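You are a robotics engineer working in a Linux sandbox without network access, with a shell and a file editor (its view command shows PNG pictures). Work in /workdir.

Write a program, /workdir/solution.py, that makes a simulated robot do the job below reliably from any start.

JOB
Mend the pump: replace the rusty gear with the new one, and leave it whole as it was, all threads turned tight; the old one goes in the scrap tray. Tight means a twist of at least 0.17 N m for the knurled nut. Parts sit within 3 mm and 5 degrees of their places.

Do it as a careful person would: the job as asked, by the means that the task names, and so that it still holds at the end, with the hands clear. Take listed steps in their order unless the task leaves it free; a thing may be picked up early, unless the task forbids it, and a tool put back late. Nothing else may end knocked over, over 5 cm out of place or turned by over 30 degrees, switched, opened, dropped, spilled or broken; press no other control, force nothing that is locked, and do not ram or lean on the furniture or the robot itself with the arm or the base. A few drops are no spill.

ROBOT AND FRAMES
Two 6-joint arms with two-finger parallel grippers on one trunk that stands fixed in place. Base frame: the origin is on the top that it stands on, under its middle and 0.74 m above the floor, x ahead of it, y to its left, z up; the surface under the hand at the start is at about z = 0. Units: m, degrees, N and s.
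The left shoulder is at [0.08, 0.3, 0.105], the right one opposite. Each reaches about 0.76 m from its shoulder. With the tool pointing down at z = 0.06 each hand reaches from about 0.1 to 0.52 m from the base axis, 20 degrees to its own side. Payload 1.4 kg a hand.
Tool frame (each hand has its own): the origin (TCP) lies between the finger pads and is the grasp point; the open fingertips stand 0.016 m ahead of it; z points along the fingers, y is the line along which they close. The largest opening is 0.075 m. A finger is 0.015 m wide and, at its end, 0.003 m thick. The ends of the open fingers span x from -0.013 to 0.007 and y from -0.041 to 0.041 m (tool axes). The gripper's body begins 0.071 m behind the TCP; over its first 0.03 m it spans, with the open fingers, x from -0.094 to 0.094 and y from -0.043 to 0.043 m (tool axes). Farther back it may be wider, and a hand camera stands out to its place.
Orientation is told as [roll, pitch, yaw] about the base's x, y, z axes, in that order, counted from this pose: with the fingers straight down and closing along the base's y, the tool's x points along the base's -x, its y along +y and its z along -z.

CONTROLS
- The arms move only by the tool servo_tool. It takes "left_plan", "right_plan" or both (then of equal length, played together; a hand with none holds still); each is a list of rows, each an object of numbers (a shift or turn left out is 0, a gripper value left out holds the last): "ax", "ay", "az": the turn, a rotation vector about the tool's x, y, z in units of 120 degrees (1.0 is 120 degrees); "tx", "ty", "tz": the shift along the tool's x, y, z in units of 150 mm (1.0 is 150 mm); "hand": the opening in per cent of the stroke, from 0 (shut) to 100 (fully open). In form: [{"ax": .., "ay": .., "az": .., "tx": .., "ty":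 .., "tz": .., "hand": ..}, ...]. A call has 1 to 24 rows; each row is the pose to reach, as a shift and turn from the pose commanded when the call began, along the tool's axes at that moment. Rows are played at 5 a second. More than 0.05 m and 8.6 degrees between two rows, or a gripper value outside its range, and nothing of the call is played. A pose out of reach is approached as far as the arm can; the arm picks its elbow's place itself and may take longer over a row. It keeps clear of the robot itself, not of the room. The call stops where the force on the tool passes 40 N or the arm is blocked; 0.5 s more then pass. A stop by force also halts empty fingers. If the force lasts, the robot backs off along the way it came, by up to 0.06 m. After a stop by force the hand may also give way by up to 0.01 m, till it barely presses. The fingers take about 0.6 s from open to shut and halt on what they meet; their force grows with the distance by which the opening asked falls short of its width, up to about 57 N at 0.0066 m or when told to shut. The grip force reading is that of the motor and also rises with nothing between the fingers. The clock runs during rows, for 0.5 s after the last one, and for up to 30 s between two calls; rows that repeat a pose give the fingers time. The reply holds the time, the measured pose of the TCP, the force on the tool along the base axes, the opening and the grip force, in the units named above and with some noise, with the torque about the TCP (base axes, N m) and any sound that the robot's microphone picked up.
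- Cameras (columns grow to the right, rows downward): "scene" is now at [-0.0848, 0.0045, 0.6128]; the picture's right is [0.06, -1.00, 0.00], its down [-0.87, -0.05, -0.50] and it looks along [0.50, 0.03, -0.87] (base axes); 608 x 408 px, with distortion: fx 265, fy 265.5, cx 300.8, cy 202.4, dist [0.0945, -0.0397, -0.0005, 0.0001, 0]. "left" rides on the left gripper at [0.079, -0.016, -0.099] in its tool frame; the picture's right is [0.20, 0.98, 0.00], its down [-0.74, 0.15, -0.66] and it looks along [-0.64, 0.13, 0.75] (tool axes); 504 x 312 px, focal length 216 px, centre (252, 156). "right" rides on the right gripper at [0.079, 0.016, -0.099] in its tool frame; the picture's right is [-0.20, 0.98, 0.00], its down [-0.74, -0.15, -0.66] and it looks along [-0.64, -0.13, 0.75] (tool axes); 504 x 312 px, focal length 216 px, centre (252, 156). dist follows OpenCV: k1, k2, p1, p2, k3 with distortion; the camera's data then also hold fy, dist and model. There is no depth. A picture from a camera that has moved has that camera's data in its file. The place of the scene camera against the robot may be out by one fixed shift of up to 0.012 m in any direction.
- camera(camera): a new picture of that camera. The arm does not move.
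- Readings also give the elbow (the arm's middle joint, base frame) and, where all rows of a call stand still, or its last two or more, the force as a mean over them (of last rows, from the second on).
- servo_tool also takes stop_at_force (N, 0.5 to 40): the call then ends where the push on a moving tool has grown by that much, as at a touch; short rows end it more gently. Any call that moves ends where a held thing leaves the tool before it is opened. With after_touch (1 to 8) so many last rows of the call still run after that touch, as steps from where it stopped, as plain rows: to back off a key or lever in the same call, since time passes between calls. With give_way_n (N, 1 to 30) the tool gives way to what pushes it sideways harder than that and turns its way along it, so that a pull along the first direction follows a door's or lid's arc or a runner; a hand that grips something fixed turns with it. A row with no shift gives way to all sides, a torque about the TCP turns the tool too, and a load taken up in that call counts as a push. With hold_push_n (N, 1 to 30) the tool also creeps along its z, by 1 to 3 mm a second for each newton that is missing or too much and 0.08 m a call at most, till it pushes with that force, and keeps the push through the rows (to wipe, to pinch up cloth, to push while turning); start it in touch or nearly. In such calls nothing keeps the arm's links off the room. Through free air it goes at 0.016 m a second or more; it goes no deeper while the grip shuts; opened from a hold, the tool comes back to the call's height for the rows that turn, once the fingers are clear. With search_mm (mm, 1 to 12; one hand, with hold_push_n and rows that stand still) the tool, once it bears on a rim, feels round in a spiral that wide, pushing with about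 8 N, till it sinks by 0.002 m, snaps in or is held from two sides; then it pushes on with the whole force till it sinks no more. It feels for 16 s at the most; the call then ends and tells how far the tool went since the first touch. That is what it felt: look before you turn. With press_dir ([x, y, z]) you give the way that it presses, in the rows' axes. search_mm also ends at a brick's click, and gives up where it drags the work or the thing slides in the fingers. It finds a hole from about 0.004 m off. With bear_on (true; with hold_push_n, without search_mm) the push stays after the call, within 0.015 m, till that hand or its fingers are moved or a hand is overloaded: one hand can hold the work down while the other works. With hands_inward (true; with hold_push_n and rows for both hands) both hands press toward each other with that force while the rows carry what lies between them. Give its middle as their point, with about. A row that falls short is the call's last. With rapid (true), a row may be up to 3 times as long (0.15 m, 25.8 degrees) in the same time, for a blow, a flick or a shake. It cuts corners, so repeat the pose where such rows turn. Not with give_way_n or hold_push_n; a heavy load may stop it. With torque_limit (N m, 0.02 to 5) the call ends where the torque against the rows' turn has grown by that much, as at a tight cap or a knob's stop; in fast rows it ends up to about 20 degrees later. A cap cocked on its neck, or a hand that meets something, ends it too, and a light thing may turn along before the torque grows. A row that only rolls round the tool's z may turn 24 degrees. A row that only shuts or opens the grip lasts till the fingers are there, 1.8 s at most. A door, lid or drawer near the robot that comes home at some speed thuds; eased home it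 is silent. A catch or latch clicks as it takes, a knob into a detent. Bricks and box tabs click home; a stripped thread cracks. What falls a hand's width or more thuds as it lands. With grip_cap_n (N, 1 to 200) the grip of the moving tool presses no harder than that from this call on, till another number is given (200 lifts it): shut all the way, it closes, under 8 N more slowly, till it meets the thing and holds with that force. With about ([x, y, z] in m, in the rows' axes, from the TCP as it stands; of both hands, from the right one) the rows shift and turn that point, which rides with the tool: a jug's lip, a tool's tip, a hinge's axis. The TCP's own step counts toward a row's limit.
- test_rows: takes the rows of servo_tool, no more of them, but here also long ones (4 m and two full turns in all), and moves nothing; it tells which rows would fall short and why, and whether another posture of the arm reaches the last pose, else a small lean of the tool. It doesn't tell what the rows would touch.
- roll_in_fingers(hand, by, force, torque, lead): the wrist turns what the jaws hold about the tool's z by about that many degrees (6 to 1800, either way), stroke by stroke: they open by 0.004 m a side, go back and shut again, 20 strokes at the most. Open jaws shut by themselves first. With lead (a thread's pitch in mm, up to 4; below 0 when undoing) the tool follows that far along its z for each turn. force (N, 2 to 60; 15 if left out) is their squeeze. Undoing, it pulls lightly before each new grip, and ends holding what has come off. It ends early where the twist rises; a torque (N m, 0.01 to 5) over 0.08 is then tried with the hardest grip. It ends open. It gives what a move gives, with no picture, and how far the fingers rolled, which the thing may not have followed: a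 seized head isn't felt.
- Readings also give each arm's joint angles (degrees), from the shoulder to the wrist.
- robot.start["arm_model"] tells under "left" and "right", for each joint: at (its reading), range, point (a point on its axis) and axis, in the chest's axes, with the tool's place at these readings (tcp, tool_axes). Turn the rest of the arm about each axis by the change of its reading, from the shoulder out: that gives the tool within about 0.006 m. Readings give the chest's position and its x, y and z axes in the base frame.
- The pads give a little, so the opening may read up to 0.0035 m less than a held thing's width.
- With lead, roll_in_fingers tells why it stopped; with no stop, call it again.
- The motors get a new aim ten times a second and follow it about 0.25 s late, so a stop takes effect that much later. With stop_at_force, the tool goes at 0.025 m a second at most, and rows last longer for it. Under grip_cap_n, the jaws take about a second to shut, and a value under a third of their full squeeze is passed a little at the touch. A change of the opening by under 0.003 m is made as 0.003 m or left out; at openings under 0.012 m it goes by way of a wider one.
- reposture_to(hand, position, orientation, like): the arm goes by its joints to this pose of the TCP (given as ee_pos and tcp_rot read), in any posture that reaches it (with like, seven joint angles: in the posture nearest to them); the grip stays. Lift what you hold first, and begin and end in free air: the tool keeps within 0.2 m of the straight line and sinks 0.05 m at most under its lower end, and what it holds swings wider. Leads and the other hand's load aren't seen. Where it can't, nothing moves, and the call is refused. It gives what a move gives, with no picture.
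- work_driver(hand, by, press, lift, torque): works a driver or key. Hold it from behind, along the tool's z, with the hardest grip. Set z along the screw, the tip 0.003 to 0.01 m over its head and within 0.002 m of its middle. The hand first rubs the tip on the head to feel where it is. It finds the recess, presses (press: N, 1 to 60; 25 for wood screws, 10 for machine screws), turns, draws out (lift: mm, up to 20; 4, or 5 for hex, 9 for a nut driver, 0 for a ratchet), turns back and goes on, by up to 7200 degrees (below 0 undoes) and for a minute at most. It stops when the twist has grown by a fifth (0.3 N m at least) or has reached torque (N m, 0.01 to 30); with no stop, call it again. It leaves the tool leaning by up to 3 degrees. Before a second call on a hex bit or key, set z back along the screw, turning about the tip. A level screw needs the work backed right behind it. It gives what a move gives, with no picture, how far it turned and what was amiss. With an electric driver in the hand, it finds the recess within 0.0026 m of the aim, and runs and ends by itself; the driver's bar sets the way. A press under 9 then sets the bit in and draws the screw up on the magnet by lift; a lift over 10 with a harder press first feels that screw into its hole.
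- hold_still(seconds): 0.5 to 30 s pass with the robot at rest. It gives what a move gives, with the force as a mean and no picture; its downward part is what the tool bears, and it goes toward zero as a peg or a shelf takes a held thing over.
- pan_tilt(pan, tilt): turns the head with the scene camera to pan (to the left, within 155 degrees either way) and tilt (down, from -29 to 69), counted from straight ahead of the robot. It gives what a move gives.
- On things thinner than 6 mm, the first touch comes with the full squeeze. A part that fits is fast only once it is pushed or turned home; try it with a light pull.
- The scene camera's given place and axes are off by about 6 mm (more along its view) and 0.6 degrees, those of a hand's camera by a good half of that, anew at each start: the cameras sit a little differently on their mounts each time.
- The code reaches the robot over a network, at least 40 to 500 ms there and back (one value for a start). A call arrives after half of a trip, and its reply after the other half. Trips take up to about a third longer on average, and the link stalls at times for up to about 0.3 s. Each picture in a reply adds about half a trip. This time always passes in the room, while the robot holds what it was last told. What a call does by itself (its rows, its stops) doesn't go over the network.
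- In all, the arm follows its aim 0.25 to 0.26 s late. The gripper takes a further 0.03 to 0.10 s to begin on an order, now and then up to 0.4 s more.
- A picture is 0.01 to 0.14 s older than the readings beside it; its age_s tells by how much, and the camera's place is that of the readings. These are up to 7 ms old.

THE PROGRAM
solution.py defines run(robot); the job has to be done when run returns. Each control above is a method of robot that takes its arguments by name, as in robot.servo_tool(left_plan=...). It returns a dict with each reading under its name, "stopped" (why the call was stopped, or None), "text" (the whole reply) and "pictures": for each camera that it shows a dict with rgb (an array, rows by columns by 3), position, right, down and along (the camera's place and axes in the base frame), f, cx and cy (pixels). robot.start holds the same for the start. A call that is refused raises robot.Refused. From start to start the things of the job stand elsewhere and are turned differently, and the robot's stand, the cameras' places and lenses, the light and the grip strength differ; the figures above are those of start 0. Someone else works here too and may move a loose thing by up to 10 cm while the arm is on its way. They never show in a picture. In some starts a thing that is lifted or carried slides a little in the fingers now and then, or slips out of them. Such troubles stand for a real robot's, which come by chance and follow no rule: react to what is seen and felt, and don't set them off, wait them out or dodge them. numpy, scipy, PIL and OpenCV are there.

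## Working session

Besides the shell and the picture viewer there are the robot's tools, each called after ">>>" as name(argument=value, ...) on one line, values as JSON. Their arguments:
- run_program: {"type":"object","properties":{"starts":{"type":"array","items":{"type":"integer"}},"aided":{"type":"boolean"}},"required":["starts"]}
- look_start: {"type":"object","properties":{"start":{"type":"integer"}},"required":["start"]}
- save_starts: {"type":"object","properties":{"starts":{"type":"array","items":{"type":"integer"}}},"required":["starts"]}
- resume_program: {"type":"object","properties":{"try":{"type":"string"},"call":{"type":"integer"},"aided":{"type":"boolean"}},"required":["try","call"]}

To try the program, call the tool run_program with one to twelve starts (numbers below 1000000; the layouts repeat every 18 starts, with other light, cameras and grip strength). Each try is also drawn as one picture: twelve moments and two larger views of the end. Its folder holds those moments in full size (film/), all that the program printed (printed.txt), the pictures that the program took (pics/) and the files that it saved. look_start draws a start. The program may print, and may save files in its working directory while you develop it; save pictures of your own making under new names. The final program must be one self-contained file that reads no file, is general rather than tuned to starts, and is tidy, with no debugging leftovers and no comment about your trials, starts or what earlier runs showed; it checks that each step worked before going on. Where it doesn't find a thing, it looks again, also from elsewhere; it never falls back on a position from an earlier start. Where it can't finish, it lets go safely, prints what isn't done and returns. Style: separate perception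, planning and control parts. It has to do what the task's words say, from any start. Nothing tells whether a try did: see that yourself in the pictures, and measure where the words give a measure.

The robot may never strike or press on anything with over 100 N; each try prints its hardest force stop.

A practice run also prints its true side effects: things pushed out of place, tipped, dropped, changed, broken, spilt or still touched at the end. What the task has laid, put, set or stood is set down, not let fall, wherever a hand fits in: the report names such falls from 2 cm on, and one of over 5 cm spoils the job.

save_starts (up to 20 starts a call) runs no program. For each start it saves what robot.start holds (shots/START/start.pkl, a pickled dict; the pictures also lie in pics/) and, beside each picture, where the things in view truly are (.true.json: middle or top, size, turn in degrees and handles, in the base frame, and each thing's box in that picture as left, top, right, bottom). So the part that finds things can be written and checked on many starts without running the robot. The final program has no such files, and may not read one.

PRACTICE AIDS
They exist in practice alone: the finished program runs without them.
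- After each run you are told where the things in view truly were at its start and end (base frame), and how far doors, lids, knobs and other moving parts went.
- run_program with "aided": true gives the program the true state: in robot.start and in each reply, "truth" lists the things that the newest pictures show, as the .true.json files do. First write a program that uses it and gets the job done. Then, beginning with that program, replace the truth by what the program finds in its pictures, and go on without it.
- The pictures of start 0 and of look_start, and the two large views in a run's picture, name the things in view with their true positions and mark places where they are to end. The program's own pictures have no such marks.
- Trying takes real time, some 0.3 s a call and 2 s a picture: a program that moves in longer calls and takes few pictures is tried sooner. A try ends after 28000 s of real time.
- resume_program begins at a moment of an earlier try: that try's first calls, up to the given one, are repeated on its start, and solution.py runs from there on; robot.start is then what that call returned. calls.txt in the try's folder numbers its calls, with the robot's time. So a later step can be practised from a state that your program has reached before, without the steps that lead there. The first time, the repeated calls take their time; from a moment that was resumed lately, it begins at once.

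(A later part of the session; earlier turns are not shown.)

View /tmp/a.png

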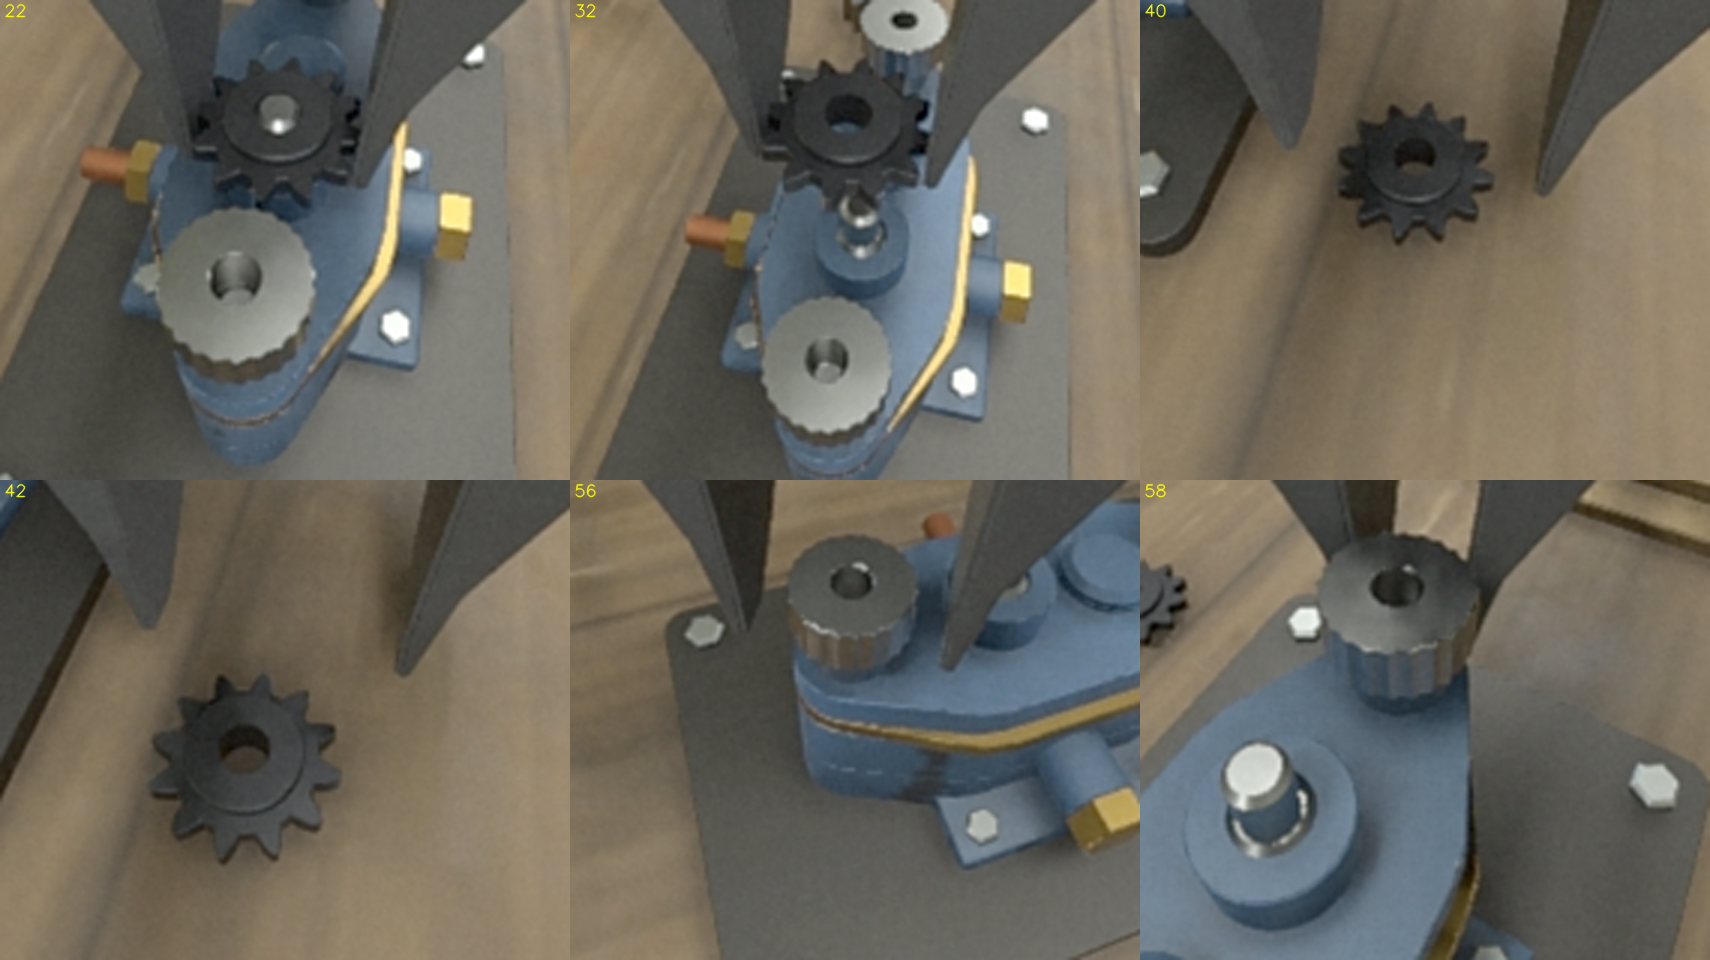

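```bash
cd /workdir && ls -R src dev runs | head -80 && wc -l src/* dev/*.py
```

```text
dev:
arm0.py
ba.py
base.py
build.sh
exp1.py
fing.py
kin.py
mont.py
pumpba.py
rec.py
show.py
util.py
vis.py

runs:
002_start2
003_start2
003_start6
004_start2
005_start2

runs/002_start2:
calls.txt
film
film.png
pics
printed.txt
solution.py

runs/002_start2/film:
00_0s.png
01_0s.png
02_6s.png
03_6s.png
04_12s.png
05_12s.png
06_18s.png
07_18s.png
08_24s.png
09_24s.png
10_25s.png
11_25s.png

runs/002_start2/pics:
000_left.json
000_left.png
000_right.json
000_right.png
000_scene.json
000_scene.png
002_left.json
002_left.png
004_left.json
004_left.png
006_left.json
006_left.png
009_left.json
009_left.png
011_left.json
011_left.png
013_left.json
013_left.png
016_left.json
016_left.png
018_left.json
018_left.png
020_left.json
020_left.png
023_left.json
023_left.png
025_left.json
025_left.png
028_left.json
028_left.png

runs/003_start2:
calls.txt
film
film.png
   77 src/a_math.py
  125 src/b_shapes.py
   70 src/c_models.py
  191 src/d_view.py
   92 src/e_arm.py
  156 src/f_hand.py
   41 dev/arm0.py
   42 dev/ba.py
   36 dev/base.py
   65 dev/exp1.py
   35 dev/fing.py
   36 dev/kin.py
   18 dev/mont.py
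   55 dev/pumpba.py
   24 dev/rec.py
   15 dev/show.py
   16 dev/util.py
   25 dev/vis.py
 1119 total
```

```bash
cd /workdir && cat src/a_math.py src/b_shapes.py src/c_models.py
```

```text
import numpy as np
import cv2
from scipy.spatial.transform import Rotation

MM = 0.001
DEG = np.pi / 180
UP = np.array([0.0, 0.0, 1.0])


# ======================================================================================
# Poses (4 x 4 matrices)
# ======================================================================================

def pose(position=(0, 0, 0), rotation=None):
    T = np.eye(4)
    T[:3, 3] = position
    if rotation is not None:
        T[:3, :3] = rotation
    return T


def turn(vector):
    return cv2.Rodrigues(np.asarray(vector, float))[0]


def turn_vector(rotation):
    return Rotation.from_matrix(rotation).as_rotvec()


def spin(angle):
    """Pose that only turns about z."""
    return pose(rotation=turn([0, 0, angle]))


def inv(T):
    return pose(-T[:3, :3].T @ T[:3, 3], T[:3, :3].T)


def apply(T, points):
    return np.asarray(points, float) @ T[:3, :3].T + T[:3, 3]


def twist_pose(twist):
    return pose(twist[:3], turn(twist[3:]))


def gap(A, B):
    """Shift and turn (in the common frame's axes) that lead from pose A to pose B."""
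    return np.r_[B[:3, 3] - A[:3, 3], turn_vector(B[:3, :3] @ A[:3, :3].T)]


def moved(T, shift=(0, 0, 0), by=(0, 0, 0)):
    """The pose shifted, and turned about its own origin, in the common frame's axes."""
    return pose(T[:3, 3] + shift, turn(by) @ T[:3, :3])


def yaw_of(T):
    return np.arctan2(T[1, 0] - T[0, 1], T[0, 0] + T[1, 1])


def tilt_of(T):
    return np.arccos(np.clip(T[2, 2], -1, 1))


def wrap(angle, period=2 * np.pi):
    return (angle + period / 2) % period - period / 2


def norm(vector):
    return float(np.linalg.norm(vector))


def unit(vectors):
    return vectors / np.maximum(np.linalg.norm(vectors, axis=-1, keepdims=True), 1e-12)


TOOL_DOWN = np.diag([-1.0, 1.0, -1.0])


# ======================================================================================
# Perception: shapes made of lofts, whose edges can be looked for in a picture
# ======================================================================================

def circle(radius, sides=24, centre=(0, 0), phase=0.0):
    angle = phase + np.arange(sides) * 2 * np.pi / sides
    return np.c_[np.cos(angle), np.sin(angle)] * radius + centre


def rounded(discs, steps=4):
    """Convex outline drawn round discs (x, y, radius) that are listed anticlockwise."""
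    discs = np.array(discs, float)
    step = np.roll(discs, -1, 0) - discs
    leave = np.arctan2(step[:, 1], step[:, 0]) - np.arccos(-step[:, 2] / np.hypot(step[:, 0], step[:, 1]))
    points = []
    for (x, y, radius), first, last in zip(discs, np.roll(leave, 1), leave):
        angle = first + np.linspace(0, (last - first) % (2 * np.pi), steps + 1)
        points.append(np.c_[x + radius * np.cos(angle), y + radius * np.sin(angle)])
    return np.vstack(points)


def box(half_x, half_y, centre=(0, 0)):
    return np.array([(half_x, -half_y), (half_x, half_y), (-half_x, half_y), (-half_x, -half_y)]) + centre


def toothed(teeth, flank):
    """Outline of a wheel with a tooth on +x; flank lists (radius, half width) from root to tip."""
    flank = np.array(flank, float)
    half = np.arcsin(flank[:, 1] / flank[:, 0])
    angle = (np.arange(teeth)[:, None] * 2 * np.pi / teeth + np.r_[-half, half[::-1]]).ravel()
    radius = np.tile(np.r_[flank[:, 0], flank[::-1, 0]], teeth)
    return np.c_[np.cos(angle), np.sin(angle)] * radius[:, None]


class Loft:
    """A solid between rings of corners (in mm). `show` names the edges worth looking for:
    t(op), b(ottom), s(ides). A hole only has the rim of its top; `hides` solids block the view."""

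    def __init__(self, rings, show='tbs', hides=True, hole=False, weight=1.0):
        self.rings = np.array(rings, float) * MM
        self.show, self.hides, self.hole, self.weight = show, hides and not hole, hole, weight

    def at(self, T):
        return Loft(apply(T, self.rings) / MM, self.show, self.hides, self.hole, self.weight)

    def faces(self):
        low, high = self.rings[:-1], self.rings[1:]
        sides = unit(np.cross(np.roll(high, -1, 1) - low, high - np.roll(low, -1, 1)))
        caps = [unit(np.cross(ring, np.roll(ring, -1, 0)).sum(0)) for ring in self.rings[[0, -1]]]
        return sides, -caps[0], caps[1]

    def planes(self):
        sides, bottom, top = self.faces()
        normals = np.vstack([sides.reshape(-1, 3), bottom, top])
        return np.c_[normals, -(self.rings.reshape(-1, 3) @ normals.T).max(0)]

    def edges(self):
        """Rows of: both ends, and the normals of the two faces that meet there."""
        sides, bottom, top = self.faces()
        rings, count, rows = self.rings, self.rings.shape[1], []
        for letter, ring, side, cap in (('b', rings[0], sides[0], bottom), ('t', rings[-1], sides[-1], top)):
            if letter in self.show:
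                rows.append(np.c_[ring, np.roll(ring, -1, 0), -side if self.hole else side, np.tile(cap, (count, 1))])
        if 's' in self.show:
            rows += [np.c_[rings[k], rings[k + 1], sides[k], np.roll(sides[k], 1, 0)] for k in range(len(sides))]
        return np.vstack(rows) if rows else np.zeros((0, 12))


def prism(outline, bottom, top, **options):
    return Loft([np.c_[outline, np.full(len(outline), z)] for z in (bottom, top)], **options)


def hole(outline, top, **options):
    return prism(outline, top - 1, top, show='t', hole=True, **options)


def pipe(outline, first_x, last_x, **options):
    """A prism along x with an outline in (y, z)."""
    return Loft([np.c_[np.full(len(outline), x), outline] for x in (first_x, last_x)], **options)


class Shape:
    """A rigid body: points along its edges, and the convex solids that hide what is behind them."""
    SPACING = 1.5 * MM

    def __init__(self, lofts, counts=None):
        self.lofts = lofts
        edges = [loft.edges() for loft in lofts]
        weight = np.concatenate([np.full(len(rows), loft.weight) for rows, loft in zip(edges, lofts)])
        edges = np.vstack(edges)
        run = edges[:, 3:6] - edges[:, :3]
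        length = np.linalg.norm(run, axis=1)
        self.counts = np.ceil(length / self.SPACING).astype(int) if counts is None else counts
        owner = np.repeat(np.arange(len(edges)), self.counts)
        share = np.concatenate([(np.arange(n) + 0.5) / max(n, 1) for n in self.counts])
        self.points = edges[owner, :3] + run[owner] * share[:, None]
        self.steps = run[owner] / self.counts[owner, None]
        self.faces = edges[owner, 6:].reshape(-1, 2, 3)
        self.crease = np.einsum('ij,ij->i', self.faces[:, 0], self.faces[:, 1]) < 0.7
        self.weights = weight[owner]
        self.solids = []
        for loft in lofts:
            if loft.hides:
                corners = loft.rings.reshape(-1, 3)
                middle = (corners.min(0) + corners.max(0)) / 2
                self.solids.append((loft.planes(), middle, np.linalg.norm(corners - middle, axis=1).max()))

    def hides(self, eye, points, grow):
        """Which points (in the shape's frame) can't be seen from the eye, the solids grown by so much."""
        hidden = np.zeros(len(points), bool)
        rays = points - eye
        ways = unit(rays)
        for planes, middle, radius in self.solids:
            along = ways @ (middle - eye)
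            near = np.flatnonzero(~hidden & (norm(middle - eye) ** 2 - along ** 2 < (radius + abs(grow)) ** 2))
            if len(near):
                slope = rays[near] @ planes[:, :3].T
                slope[np.abs(slope) < 1e-12] = 1e-12
                crossing = (grow - planes[:, 3] - planes[:, :3] @ eye) / slope
                enter = np.where(slope < 0, crossing, 0).max(1)
                leave = np.where(slope > 0, crossing, 1).min(1)
                hidden[near] = (enter < np.minimum(leave, 1))
        return hidden


# ======================================================================================
# Perception: the things of the job (mm). A part's frame is at the middle of its underside;
# the pump's frame is on the bench under its middle, y toward the drive shaft.
# ======================================================================================

def lozenge(half_width, shoulder, shoulder_radius, end, end_radius):
    x = half_width - shoulder_radius
    return rounded([(x, -shoulder, shoulder_radius), (x, shoulder, shoulder_radius), (0, end, end_radius),
                    (-x, shoulder, shoulder_radius), (-x, -shoulder, shoulder_radius), (0, -end, end_radius)], 5)


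QUADRANTS = ((1, -1), (1, 1), (-1, 1), (-1, -1))
STUD_Y, SHAFT_Y = 50.0, 15.0
BODY_OUTLINE = lozenge(25, 22.8, 18.3, 51, 12.5)


def housing_lofts():
    return [
        prism(rounded([(57 * a, 87.2 * b, 8) for a, b in QUADRANTS]), 0, 6.8),
        *[prism(circle(5.9, 6, (52.3 * a, 82.5 * b), np.pi / 2), 6.8, 10.5, show='t') for a, b in QUADRANTS],
        prism(box(39.9, 33.8), 6.8, 14),
        *[prism(circle(3.9, 6, (33.2 * a, 26.2 * b), np.pi / 2), 14, 16.8, show='t') for a, b in QUADRANTS],
        prism(BODY_OUTLINE, 6.8, 46, show='bs'),
        pipe(circle(9, 16, (0, 26.2)), -40.2, 38.2, show='s'),
        pipe(circle(9.05, 6, (0, 26.2)), -48, -40.2),
        pipe(circle(9.7, 6, (0, 26.2)), 38.2, 44.7),
        pipe(circle(5, 12, (0, 26.2)), 44.7, 59.7)]


def plate_lofts():
    return [prism(lozenge(28, 25.4, 7.2, 50.8, 12.7), 0.2, 5.5)]


def cover_lofts():
    return [prism(BODY_OUTLINE, 0.5, 9.8),
            prism(circle(11.7, 24, (0, SHAFT_Y)), 9.8, 22.3),
            prism(circle(9, 24, (0, -SHAFT_Y)), 9.8, 15.6, show='t')]


def nut_lofts():
    return [prism(circle(8.7), 0, 12.4, show='bs'), prism(circle(12.95, 32), 12.4, 23.9), hole(circle(4.1, 16), 23.9)]


def sprocket_lofts():
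    return [prism(circle(10.65), 0, 10.2),
            prism(toothed(12, [(13.9, 2.6), (17.75, 0.9)]), 3, 6.9, show='t', hides=False),
            prism(circle(14.5, 12), 3, 6.6, show='')]


def finger_lofts(sign):
    """A finger whose pad is at y = 0 of the tool frame; sections are (z, back x, front x, inner y, outer y)."""
    sections = [(16, -3.6, 6.3, 0.1, 2.8), (8.65, -10, 6.7, -0.1, 3.9), (-11.15, -27.4, 7.1, 0.7, 7.1),
                (-49.3, -59.6, 8.4, 2.6, 21.7), (-65, -55, 8, 4, 25)]
    rings = []
    for z, back, front, inner, outer in sections:
        low, high = sorted((sign * inner, sign * outer))
        rings.append([(front, low, z), (front, high, z), (back, high, z), (back, low, z)])
    return [Loft([rings[k + 1], rings[k]], show=show) for k, show in enumerate(('ts', 's', 's', ''))]


def placed(lofts, T):
    return [loft.at(T) for loft in lofts]


def gripper_shape(opening):
    return Shape([*placed(finger_lofts(-1), pose([0, -opening / 2, 0])),
                  *placed(finger_lofts(1), pose([0, opening / 2, 0])),
                  prism(box(52, 68, (-41, 0)), -110, -63, show='')])
```

```bash
cd /workdir && cat src/d_view.py src/e_arm.py
```

```text
# ======================================================================================
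# Perception: fitting shapes to a picture
# ======================================================================================

class View:
    """One picture. All poses here are in the camera's frame (x right, y down, z ahead)."""

    def __init__(self, picture):
        self.rgb = np.asarray(picture['rgb'])[..., :3].astype(np.float32)
        self.height, self.width = self.rgb.shape[:2]
        self.focal = np.array([picture['f'], picture.get('fy', picture['f'])])
        self.centre = np.array([picture['cx'], picture['cy']]) - 0.5
        self.dist = np.array(picture['dist'], float) if picture.get('dist') is not None else None
        axes = np.array([picture['right'], picture['down'], picture['along']], float).T
        self.told = pose(picture['position'], Rotation.from_matrix(axes).as_matrix())
        self.blockers = []
        self.maps = {}
        soft = np.log(cv2.GaussianBlur(self.rgb, (0, 0), 0.7) + 14)
        light = soft.mean(2)
        tint = cv2.GaussianBlur(np.dstack([soft[..., 0] - soft[..., 2], soft[..., 1] - light]), (0, 0), 0.5)
        self.tones = np.dstack([light, 1.3 * tint])

    def project(self, points):
        flat = points[..., :2] / np.maximum(points[..., 2:], 1e-3)
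        if self.dist is not None:
            r2 = np.minimum((flat ** 2).sum(-1, keepdims=True), 2.5)
            flat = flat * (1 + r2 * (self.dist[0] + r2 * (self.dist[1] + r2 * self.dist[4])))
        return flat * self.focal + self.centre

    def rays(self, pixels):
        wanted = (np.asarray(pixels, float) - self.centre) / self.focal
        flat = wanted
        for _ in range(0 if self.dist is None else 8):
            r2 = np.minimum((flat ** 2).sum(-1, keepdims=True), 2.5)
            flat = wanted / (1 + r2 * (self.dist[0] + r2 * (self.dist[1] + r2 * self.dist[4])))
        return np.concatenate([flat, np.ones_like(flat[..., :1])], -1)

    def inside(self, pixels, border=3):
        return ((pixels >= border) & (pixels <= np.array([self.width, self.height]) - 1 - border)).all(-1)

    def sample(self, image, pixels):
        pixels = np.asarray(pixels, np.float32)
        grid = pixels.reshape(len(pixels), -1, 2)
        values = cv2.remap(image, grid, None, cv2.INTER_LINEAR, borderMode=cv2.BORDER_REPLICATE)
        return values.reshape(pixels.shape[:-1] + image.shape[2:])

    def hidden(self, points, bodies, grow):
        result = np.zeros(len(points), bool)
        for shape, T in bodies:
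            back = inv(T)
            result |= shape.hides(back[:3, 3], apply(back, points), grow)
        return result

    def visible(self, shape, T, others=(), blockers=True):
        """Indices of the shape's edge points that show in the picture."""
        eye = inv(T)[:3, 3]
        front = np.einsum('ikj,ij->ik', shape.faces, eye - shape.points) > 0
        index = np.flatnonzero((front[:, 0] != front[:, 1]) | (shape.crease & front[:, 0]))
        points = apply(T, shape.points[index])
        keep = (points[:, 2] > 0.02) & self.inside(self.project(points))
        index, points = index[keep], points[keep]
        hidden = self.hidden(points, [(shape, T), *others], -0.25 * MM)
        if blockers:
            hidden |= self.hidden(points, self.blockers, 1.0 * MM)
        return index[~hidden]

    def outline(self, shape, T, index):
        """Points, pixels, edge normals in the picture and weights (edge length in pixels)."""
        points = apply(T, shape.points[index])
        pixels = self.project(points)
        run = self.project(points + shape.steps[index] @ T[:3, :3].T) - pixels
        length = np.maximum(np.hypot(*run.T), 1e-6)
        normals = np.c_[run[:, 1], -run[:, 0]] / length[:, None]
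        return points, pixels, normals, np.minimum(length, 3) * shape.weights[index]

    def edge_peaks(self, pixels, normals, reach):
        """Along each normal: offsets (px) and strengths (0 to 1) of the changes of tone."""
        offsets = np.arange(-reach - 2, reach + 3, dtype=float)
        line = pixels[:, None] + offsets[None, :, None] * normals[:, None]
        along = np.c_[-normals[:, 1], normals[:, 0]][:, None] * 0.8
        before, after = self.sample(self.tones, line - along), self.sample(self.tones, line + along)
        tones = (before + after) / 2
        across = np.linalg.norm(tones[:, 2:] - tones[:, :-2], axis=2) / 2
        lengthwise = np.linalg.norm(after - before, axis=2)[:, 2:-2] / 1.6
        low, mid, high = across[:, :-2], across[:, 1:-1], across[:, 2:]
        peak = (mid >= low) & (mid > high)
        shift = np.where(peak, 0.5 * (low - high) / np.minimum(low - 2 * mid + high, -1e-9), 0)
        square = mid ** 2 / (mid ** 2 + lengthwise ** 2 + 1e-9)
        return offsets[2:-2] + shift, peak * mid ** 2 / (mid ** 2 + 0.04 ** 2) * square ** 3

    def match(self, pixels, normals, spread):
        """The likeliest edge near each point: its offset along the normal, and the trust in it."""
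        offsets, strength = self.edge_peaks(pixels, normals, int(np.ceil(2.2 * spread)))
        belief = strength * np.exp(-0.5 * (offsets / spread) ** 2)
        best = belief.argmax(1)
        rows = np.arange(len(best))
        return offsets[rows, best], belief[rows, best]

    def slopes(self, points, pixels, normals, frame):
        """How far each point moves along its normal for a shift and turn of the body in `frame`."""
        flat = points[:, :2] / points[:, 2:]
        scaled = normals * self.focal
        pull = np.c_[scaled, -(scaled * flat).sum(1)] / points[:, 2:]
        return np.c_[pull @ frame[:3, :3], np.cross(points - frame[:3, 3], pull) @ frame[:3, :3]]

    def edge_maps(self, blur):
        """Edge strength for each of eight directions, spread out by so many pixels."""
        if blur not in self.maps:
            dx = cv2.Sobel(self.tones, -1, 1, 0, scale=0.125)
            dy = cv2.Sobel(self.tones, -1, 0, 1, scale=0.125)
            xx, yy, xy = (dx * dx).sum(2), (dy * dy).sum(2), (dx * dy).sum(2)
            energy = xx + yy + 1e-9
            maps = []
            for angle in np.arange(8) * np.pi / 8:
                c, s = np.cos(angle), np.sin(angle)
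                share = (c * c * xx + 2 * c * s * xy + s * s * yy) / energy
                strength = (share ** 6 * energy / (energy + 0.05 ** 2)).astype(np.float32)
                maps.append(cv2.GaussianBlur(strength, (0, 0), blur))
            maps = np.array(maps)
            self.maps[blur] = maps - 0.6 * maps.mean(0)
        return self.maps[blur]

    def sweep(self, shape, T, reach, others=(), blur=1.2, count=3, blockers=True):
        """Slides the shape over the picture by up to `reach` pixels; returns the best (score, pixel shift)."""
        index = self.visible(shape, T, others, blockers)
        if len(index) < 8:
            return []
        _, pixels, normals, weights = self.outline(shape, T, index[::1 + len(index) // 500])
        kind = np.round(np.arctan2(normals[:, 1], normals[:, 0]) / (np.pi / 8)).astype(int) % 8
        maps = np.pad(self.edge_maps(blur), ((0, 0), (reach, reach), (reach, reach)))
        size = 2 * reach + 1
        total = np.zeros((size, size), np.float32)
        for (u, v), k, weight in zip(np.round(pixels).astype(int), kind, weights / weights.sum()):
            total += weight * maps[k, v:v + size, u:u + size]
        rows, columns = np.nonzero(total >= cv2.dilate(total, np.ones((7, 7), np.uint8)))
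        order = np.argsort(-total[rows, columns])[:count]
        return [(float(total[rows[k], columns[k]]), np.array([columns[k], rows[k]]) - reach) for k in order]

    def score(self, shape, T, index):
        """The share of the shape's visible outline that has an edge under it."""
        if len(index) < 8:
            return 0.0
        _, pixels, normals, weights = self.outline(shape, T, index)
        return float(self.match(pixels, normals, 0.8)[1] @ weights / weights.sum())

    def fit(self, shape, expected, frame, doubt, others=(), start=None, spreads=(2.5, 1.5, 1.0, 0.7), blockers=True):
        """Moves the shape onto the picture's edges. `doubt` is how far it may be from `expected`
        (shifts along, and turns about, the axes of `frame`). Returns its pose and score."""
        doubt = np.maximum(doubt, 1e-7)
        T = expected if start is None else start
        change = inv(frame) @ T @ inv(expected) @ frame
        twist = np.r_[change[:3, 3], turn_vector(change[:3, :3])]
        index = []
        for stage, spread in enumerate(spreads):
            if stage % 2 == 0:
                index = self.visible(shape, T, others, blockers)
            if len(index) < 8:
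                return T, 0.0
            for _ in range(3):
                points, pixels, normals, weights = self.outline(shape, T, index)
                offsets, trust = self.match(pixels, normals, spread)
                slopes = self.slopes(points, pixels, normals, pose(apply(frame, twist[:3]), frame[:3, :3]))
                weighted = slopes.T * (trust * weights / (EDGE_PIXELS * spread ** 2))
                twist = twist + np.linalg.solve(weighted @ slopes + np.diag(doubt ** -2.0),
                                                weighted @ offsets - twist / doubt ** 2)
                T = frame @ twist_pose(twist) @ inv(frame) @ expected
        return T, self.score(shape, T, index)

    def search(self, shape, guesses, reach, fitter, others=(), blur=1.5, tries=3, blockers=True):
        """Sweeps each guessed pose over the picture and refines the best hits with fitter(T, pixel shift)."""
        hits = [(score, k, shift) for k, T in enumerate(guesses)
                for score, shift in self.sweep(shape, T, reach, others, blur, 2, blockers)]
        hits.sort(key=lambda hit: -hit[0])
        fits = [fitter(guesses[k], shift) for _, k, shift in hits[:tries]]
        return max(fits, key=lambda fit: fit[1], default=(guesses[0], 0.0))

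    def swung(self, T, shift, anchor=(0, 0, 0)):
        """The pose swung round the camera so that its anchor point moves by `shift` pixels."""
        point = apply(T, anchor)
        return pose(rotation=turn(np.cross(unit(point), unit(self.rays(self.project(point) + shift))))) @ T

    def slid(self, T, shift, normal, anchor=(0, 0, 0)):
        """The pose slid in a plane so that its anchor point moves by `shift` pixels."""
        point = apply(T, anchor)
        ray = self.rays(self.project(point) + shift)
        return moved(T, ray * (point @ normal) / (ray @ normal) - point)


EDGE_PIXELS = 10.0      # so many pixels of an edge count as one independent measurement


# ======================================================================================
# Planning: the arm's kinematics, and how its true pose differs from its readings
# ======================================================================================

JOINTS = [0, 1, 3, 4, 5, 6]


class Chain:
    def __init__(self, start, side):
        model, chest = start['arm_model'][side], np.array(start['chest position'])
        self.zero = np.array(model['at'])[JOINTS] * DEG
        self.limits = np.array(model['range'])[JOINTS] * DEG
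        self.points = np.array(model['point'])[JOINTS] + chest
        self.axes = unit(np.array(model['axis'])[JOINTS])
        self.tool = pose(model['tcp'] + chest, Rotation.from_matrix(np.array(model['tool_axes']).T).as_matrix())
        self.foot = self.points[0, :2]

    def solve(self, angles):
        """The tool's pose and the Jacobian at these joint angles."""
        T, points, axes = np.eye(4), np.empty((6, 3)), np.empty((6, 3))
        for k in range(6):
            points[k], axes[k] = apply(T, self.points[k]), T[:3, :3] @ self.axes[k]
            rotation = turn(self.axes[k] * (angles[k] - self.zero[k]))
            T = T @ pose(self.points[k] - rotation @ self.points[k], rotation)
        T = T @ self.tool
        return T, np.vstack([np.cross(axes, T[:3, 3] - points).T, axes.T])

    def forward(self, angles):
        return self.solve(angles)[0]

    def inverse(self, T, near):
        """Joint angles for a pose, or None where it is out of reach."""
        angles = np.array(near, float)
        for _ in range(30):
            now, jacobian = self.solve(angles)
            error = gap(now, T)
            if np.abs(error).max() < 2e-6:
                return angles
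            step = np.linalg.solve(jacobian.T @ jacobian + 1e-7 * np.eye(6), jacobian.T @ error)
            angles += step * min(1, 0.35 / np.abs(step).max())
        return None

    def room(self, angles):
        """How far the nearest joint is from the end of its range."""
        return -np.inf if angles is None else min((angles - self.limits[:, 0]).min(), (self.limits[:, 1] - angles).min())


class Calibration:
    """Joint offsets, the first joint's backlash and the camera's mount, from sightings of things that stand still."""
    NOISE = np.r_[[0.7 * MM] * 3, [0.2 * DEG] * 3]
    DOUBT = np.r_[[2.2 * DEG] * 6, 0.1 * DEG, [0.25 * MM] * 3, [0.35 * DEG] * 3]
    USUAL = np.r_[np.zeros(6), 0.17 * DEG, np.zeros(6)]

    def __init__(self, chain, mount):
        self.chain, self.rough_mount = chain, mount
        self.values = self.USUAL.copy()
        self.sightings, self.marks = [], {}

    def offsets(self, slack, values=None):
        values = self.values if values is None else values
        return values[:6] + np.r_[slack * values[6], np.zeros(5)]

    def mount(self, values=None):
        values = self.values if values is None else values
        return twist_pose(values[7:13]) @ self.rough_mount

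    def add(self, name, rough, doubt, angles, slack, seen):
        """Takes in that a thing, standing level on the bench near `rough`, was `seen` at this pose in the camera."""
        self.marks.setdefault(name, (rough, np.asarray(doubt)))
        self.sightings.append((name, angles, slack, seen))
        names = list(self.marks)
        doubt = np.concatenate([self.DOUBT] + [self.marks[n][1] for n in names])
        usual = np.r_[self.USUAL, np.zeros(3 * len(names))]

        def place(values, name):
            x, y, yaw = values[13 + 3 * names.index(name):][:3]
            return moved(self.marks[name][0], (x, y, 0), (0, 0, yaw))

        def misfit(values):
            rows = [gap(place(values, n), self.chain.forward(a + self.offsets(s, values)) @ self.mount(values) @ T)
                    / self.NOISE for n, a, s, T in self.sightings]
            return np.concatenate(rows + [(values - usual) / doubt])

        values = np.r_[self.values, np.zeros(3 * len(names))]
        for _ in range(3):
            now = misfit(values)
            slopes = np.array([(misfit(values + step) - now) / 1e-6 for step in np.eye(len(values)) * 1e-6]).T
            values = values - np.linalg.lstsq(slopes, now, rcond=None)[0]
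        self.values = values[:13]
        return place(values, name)
```

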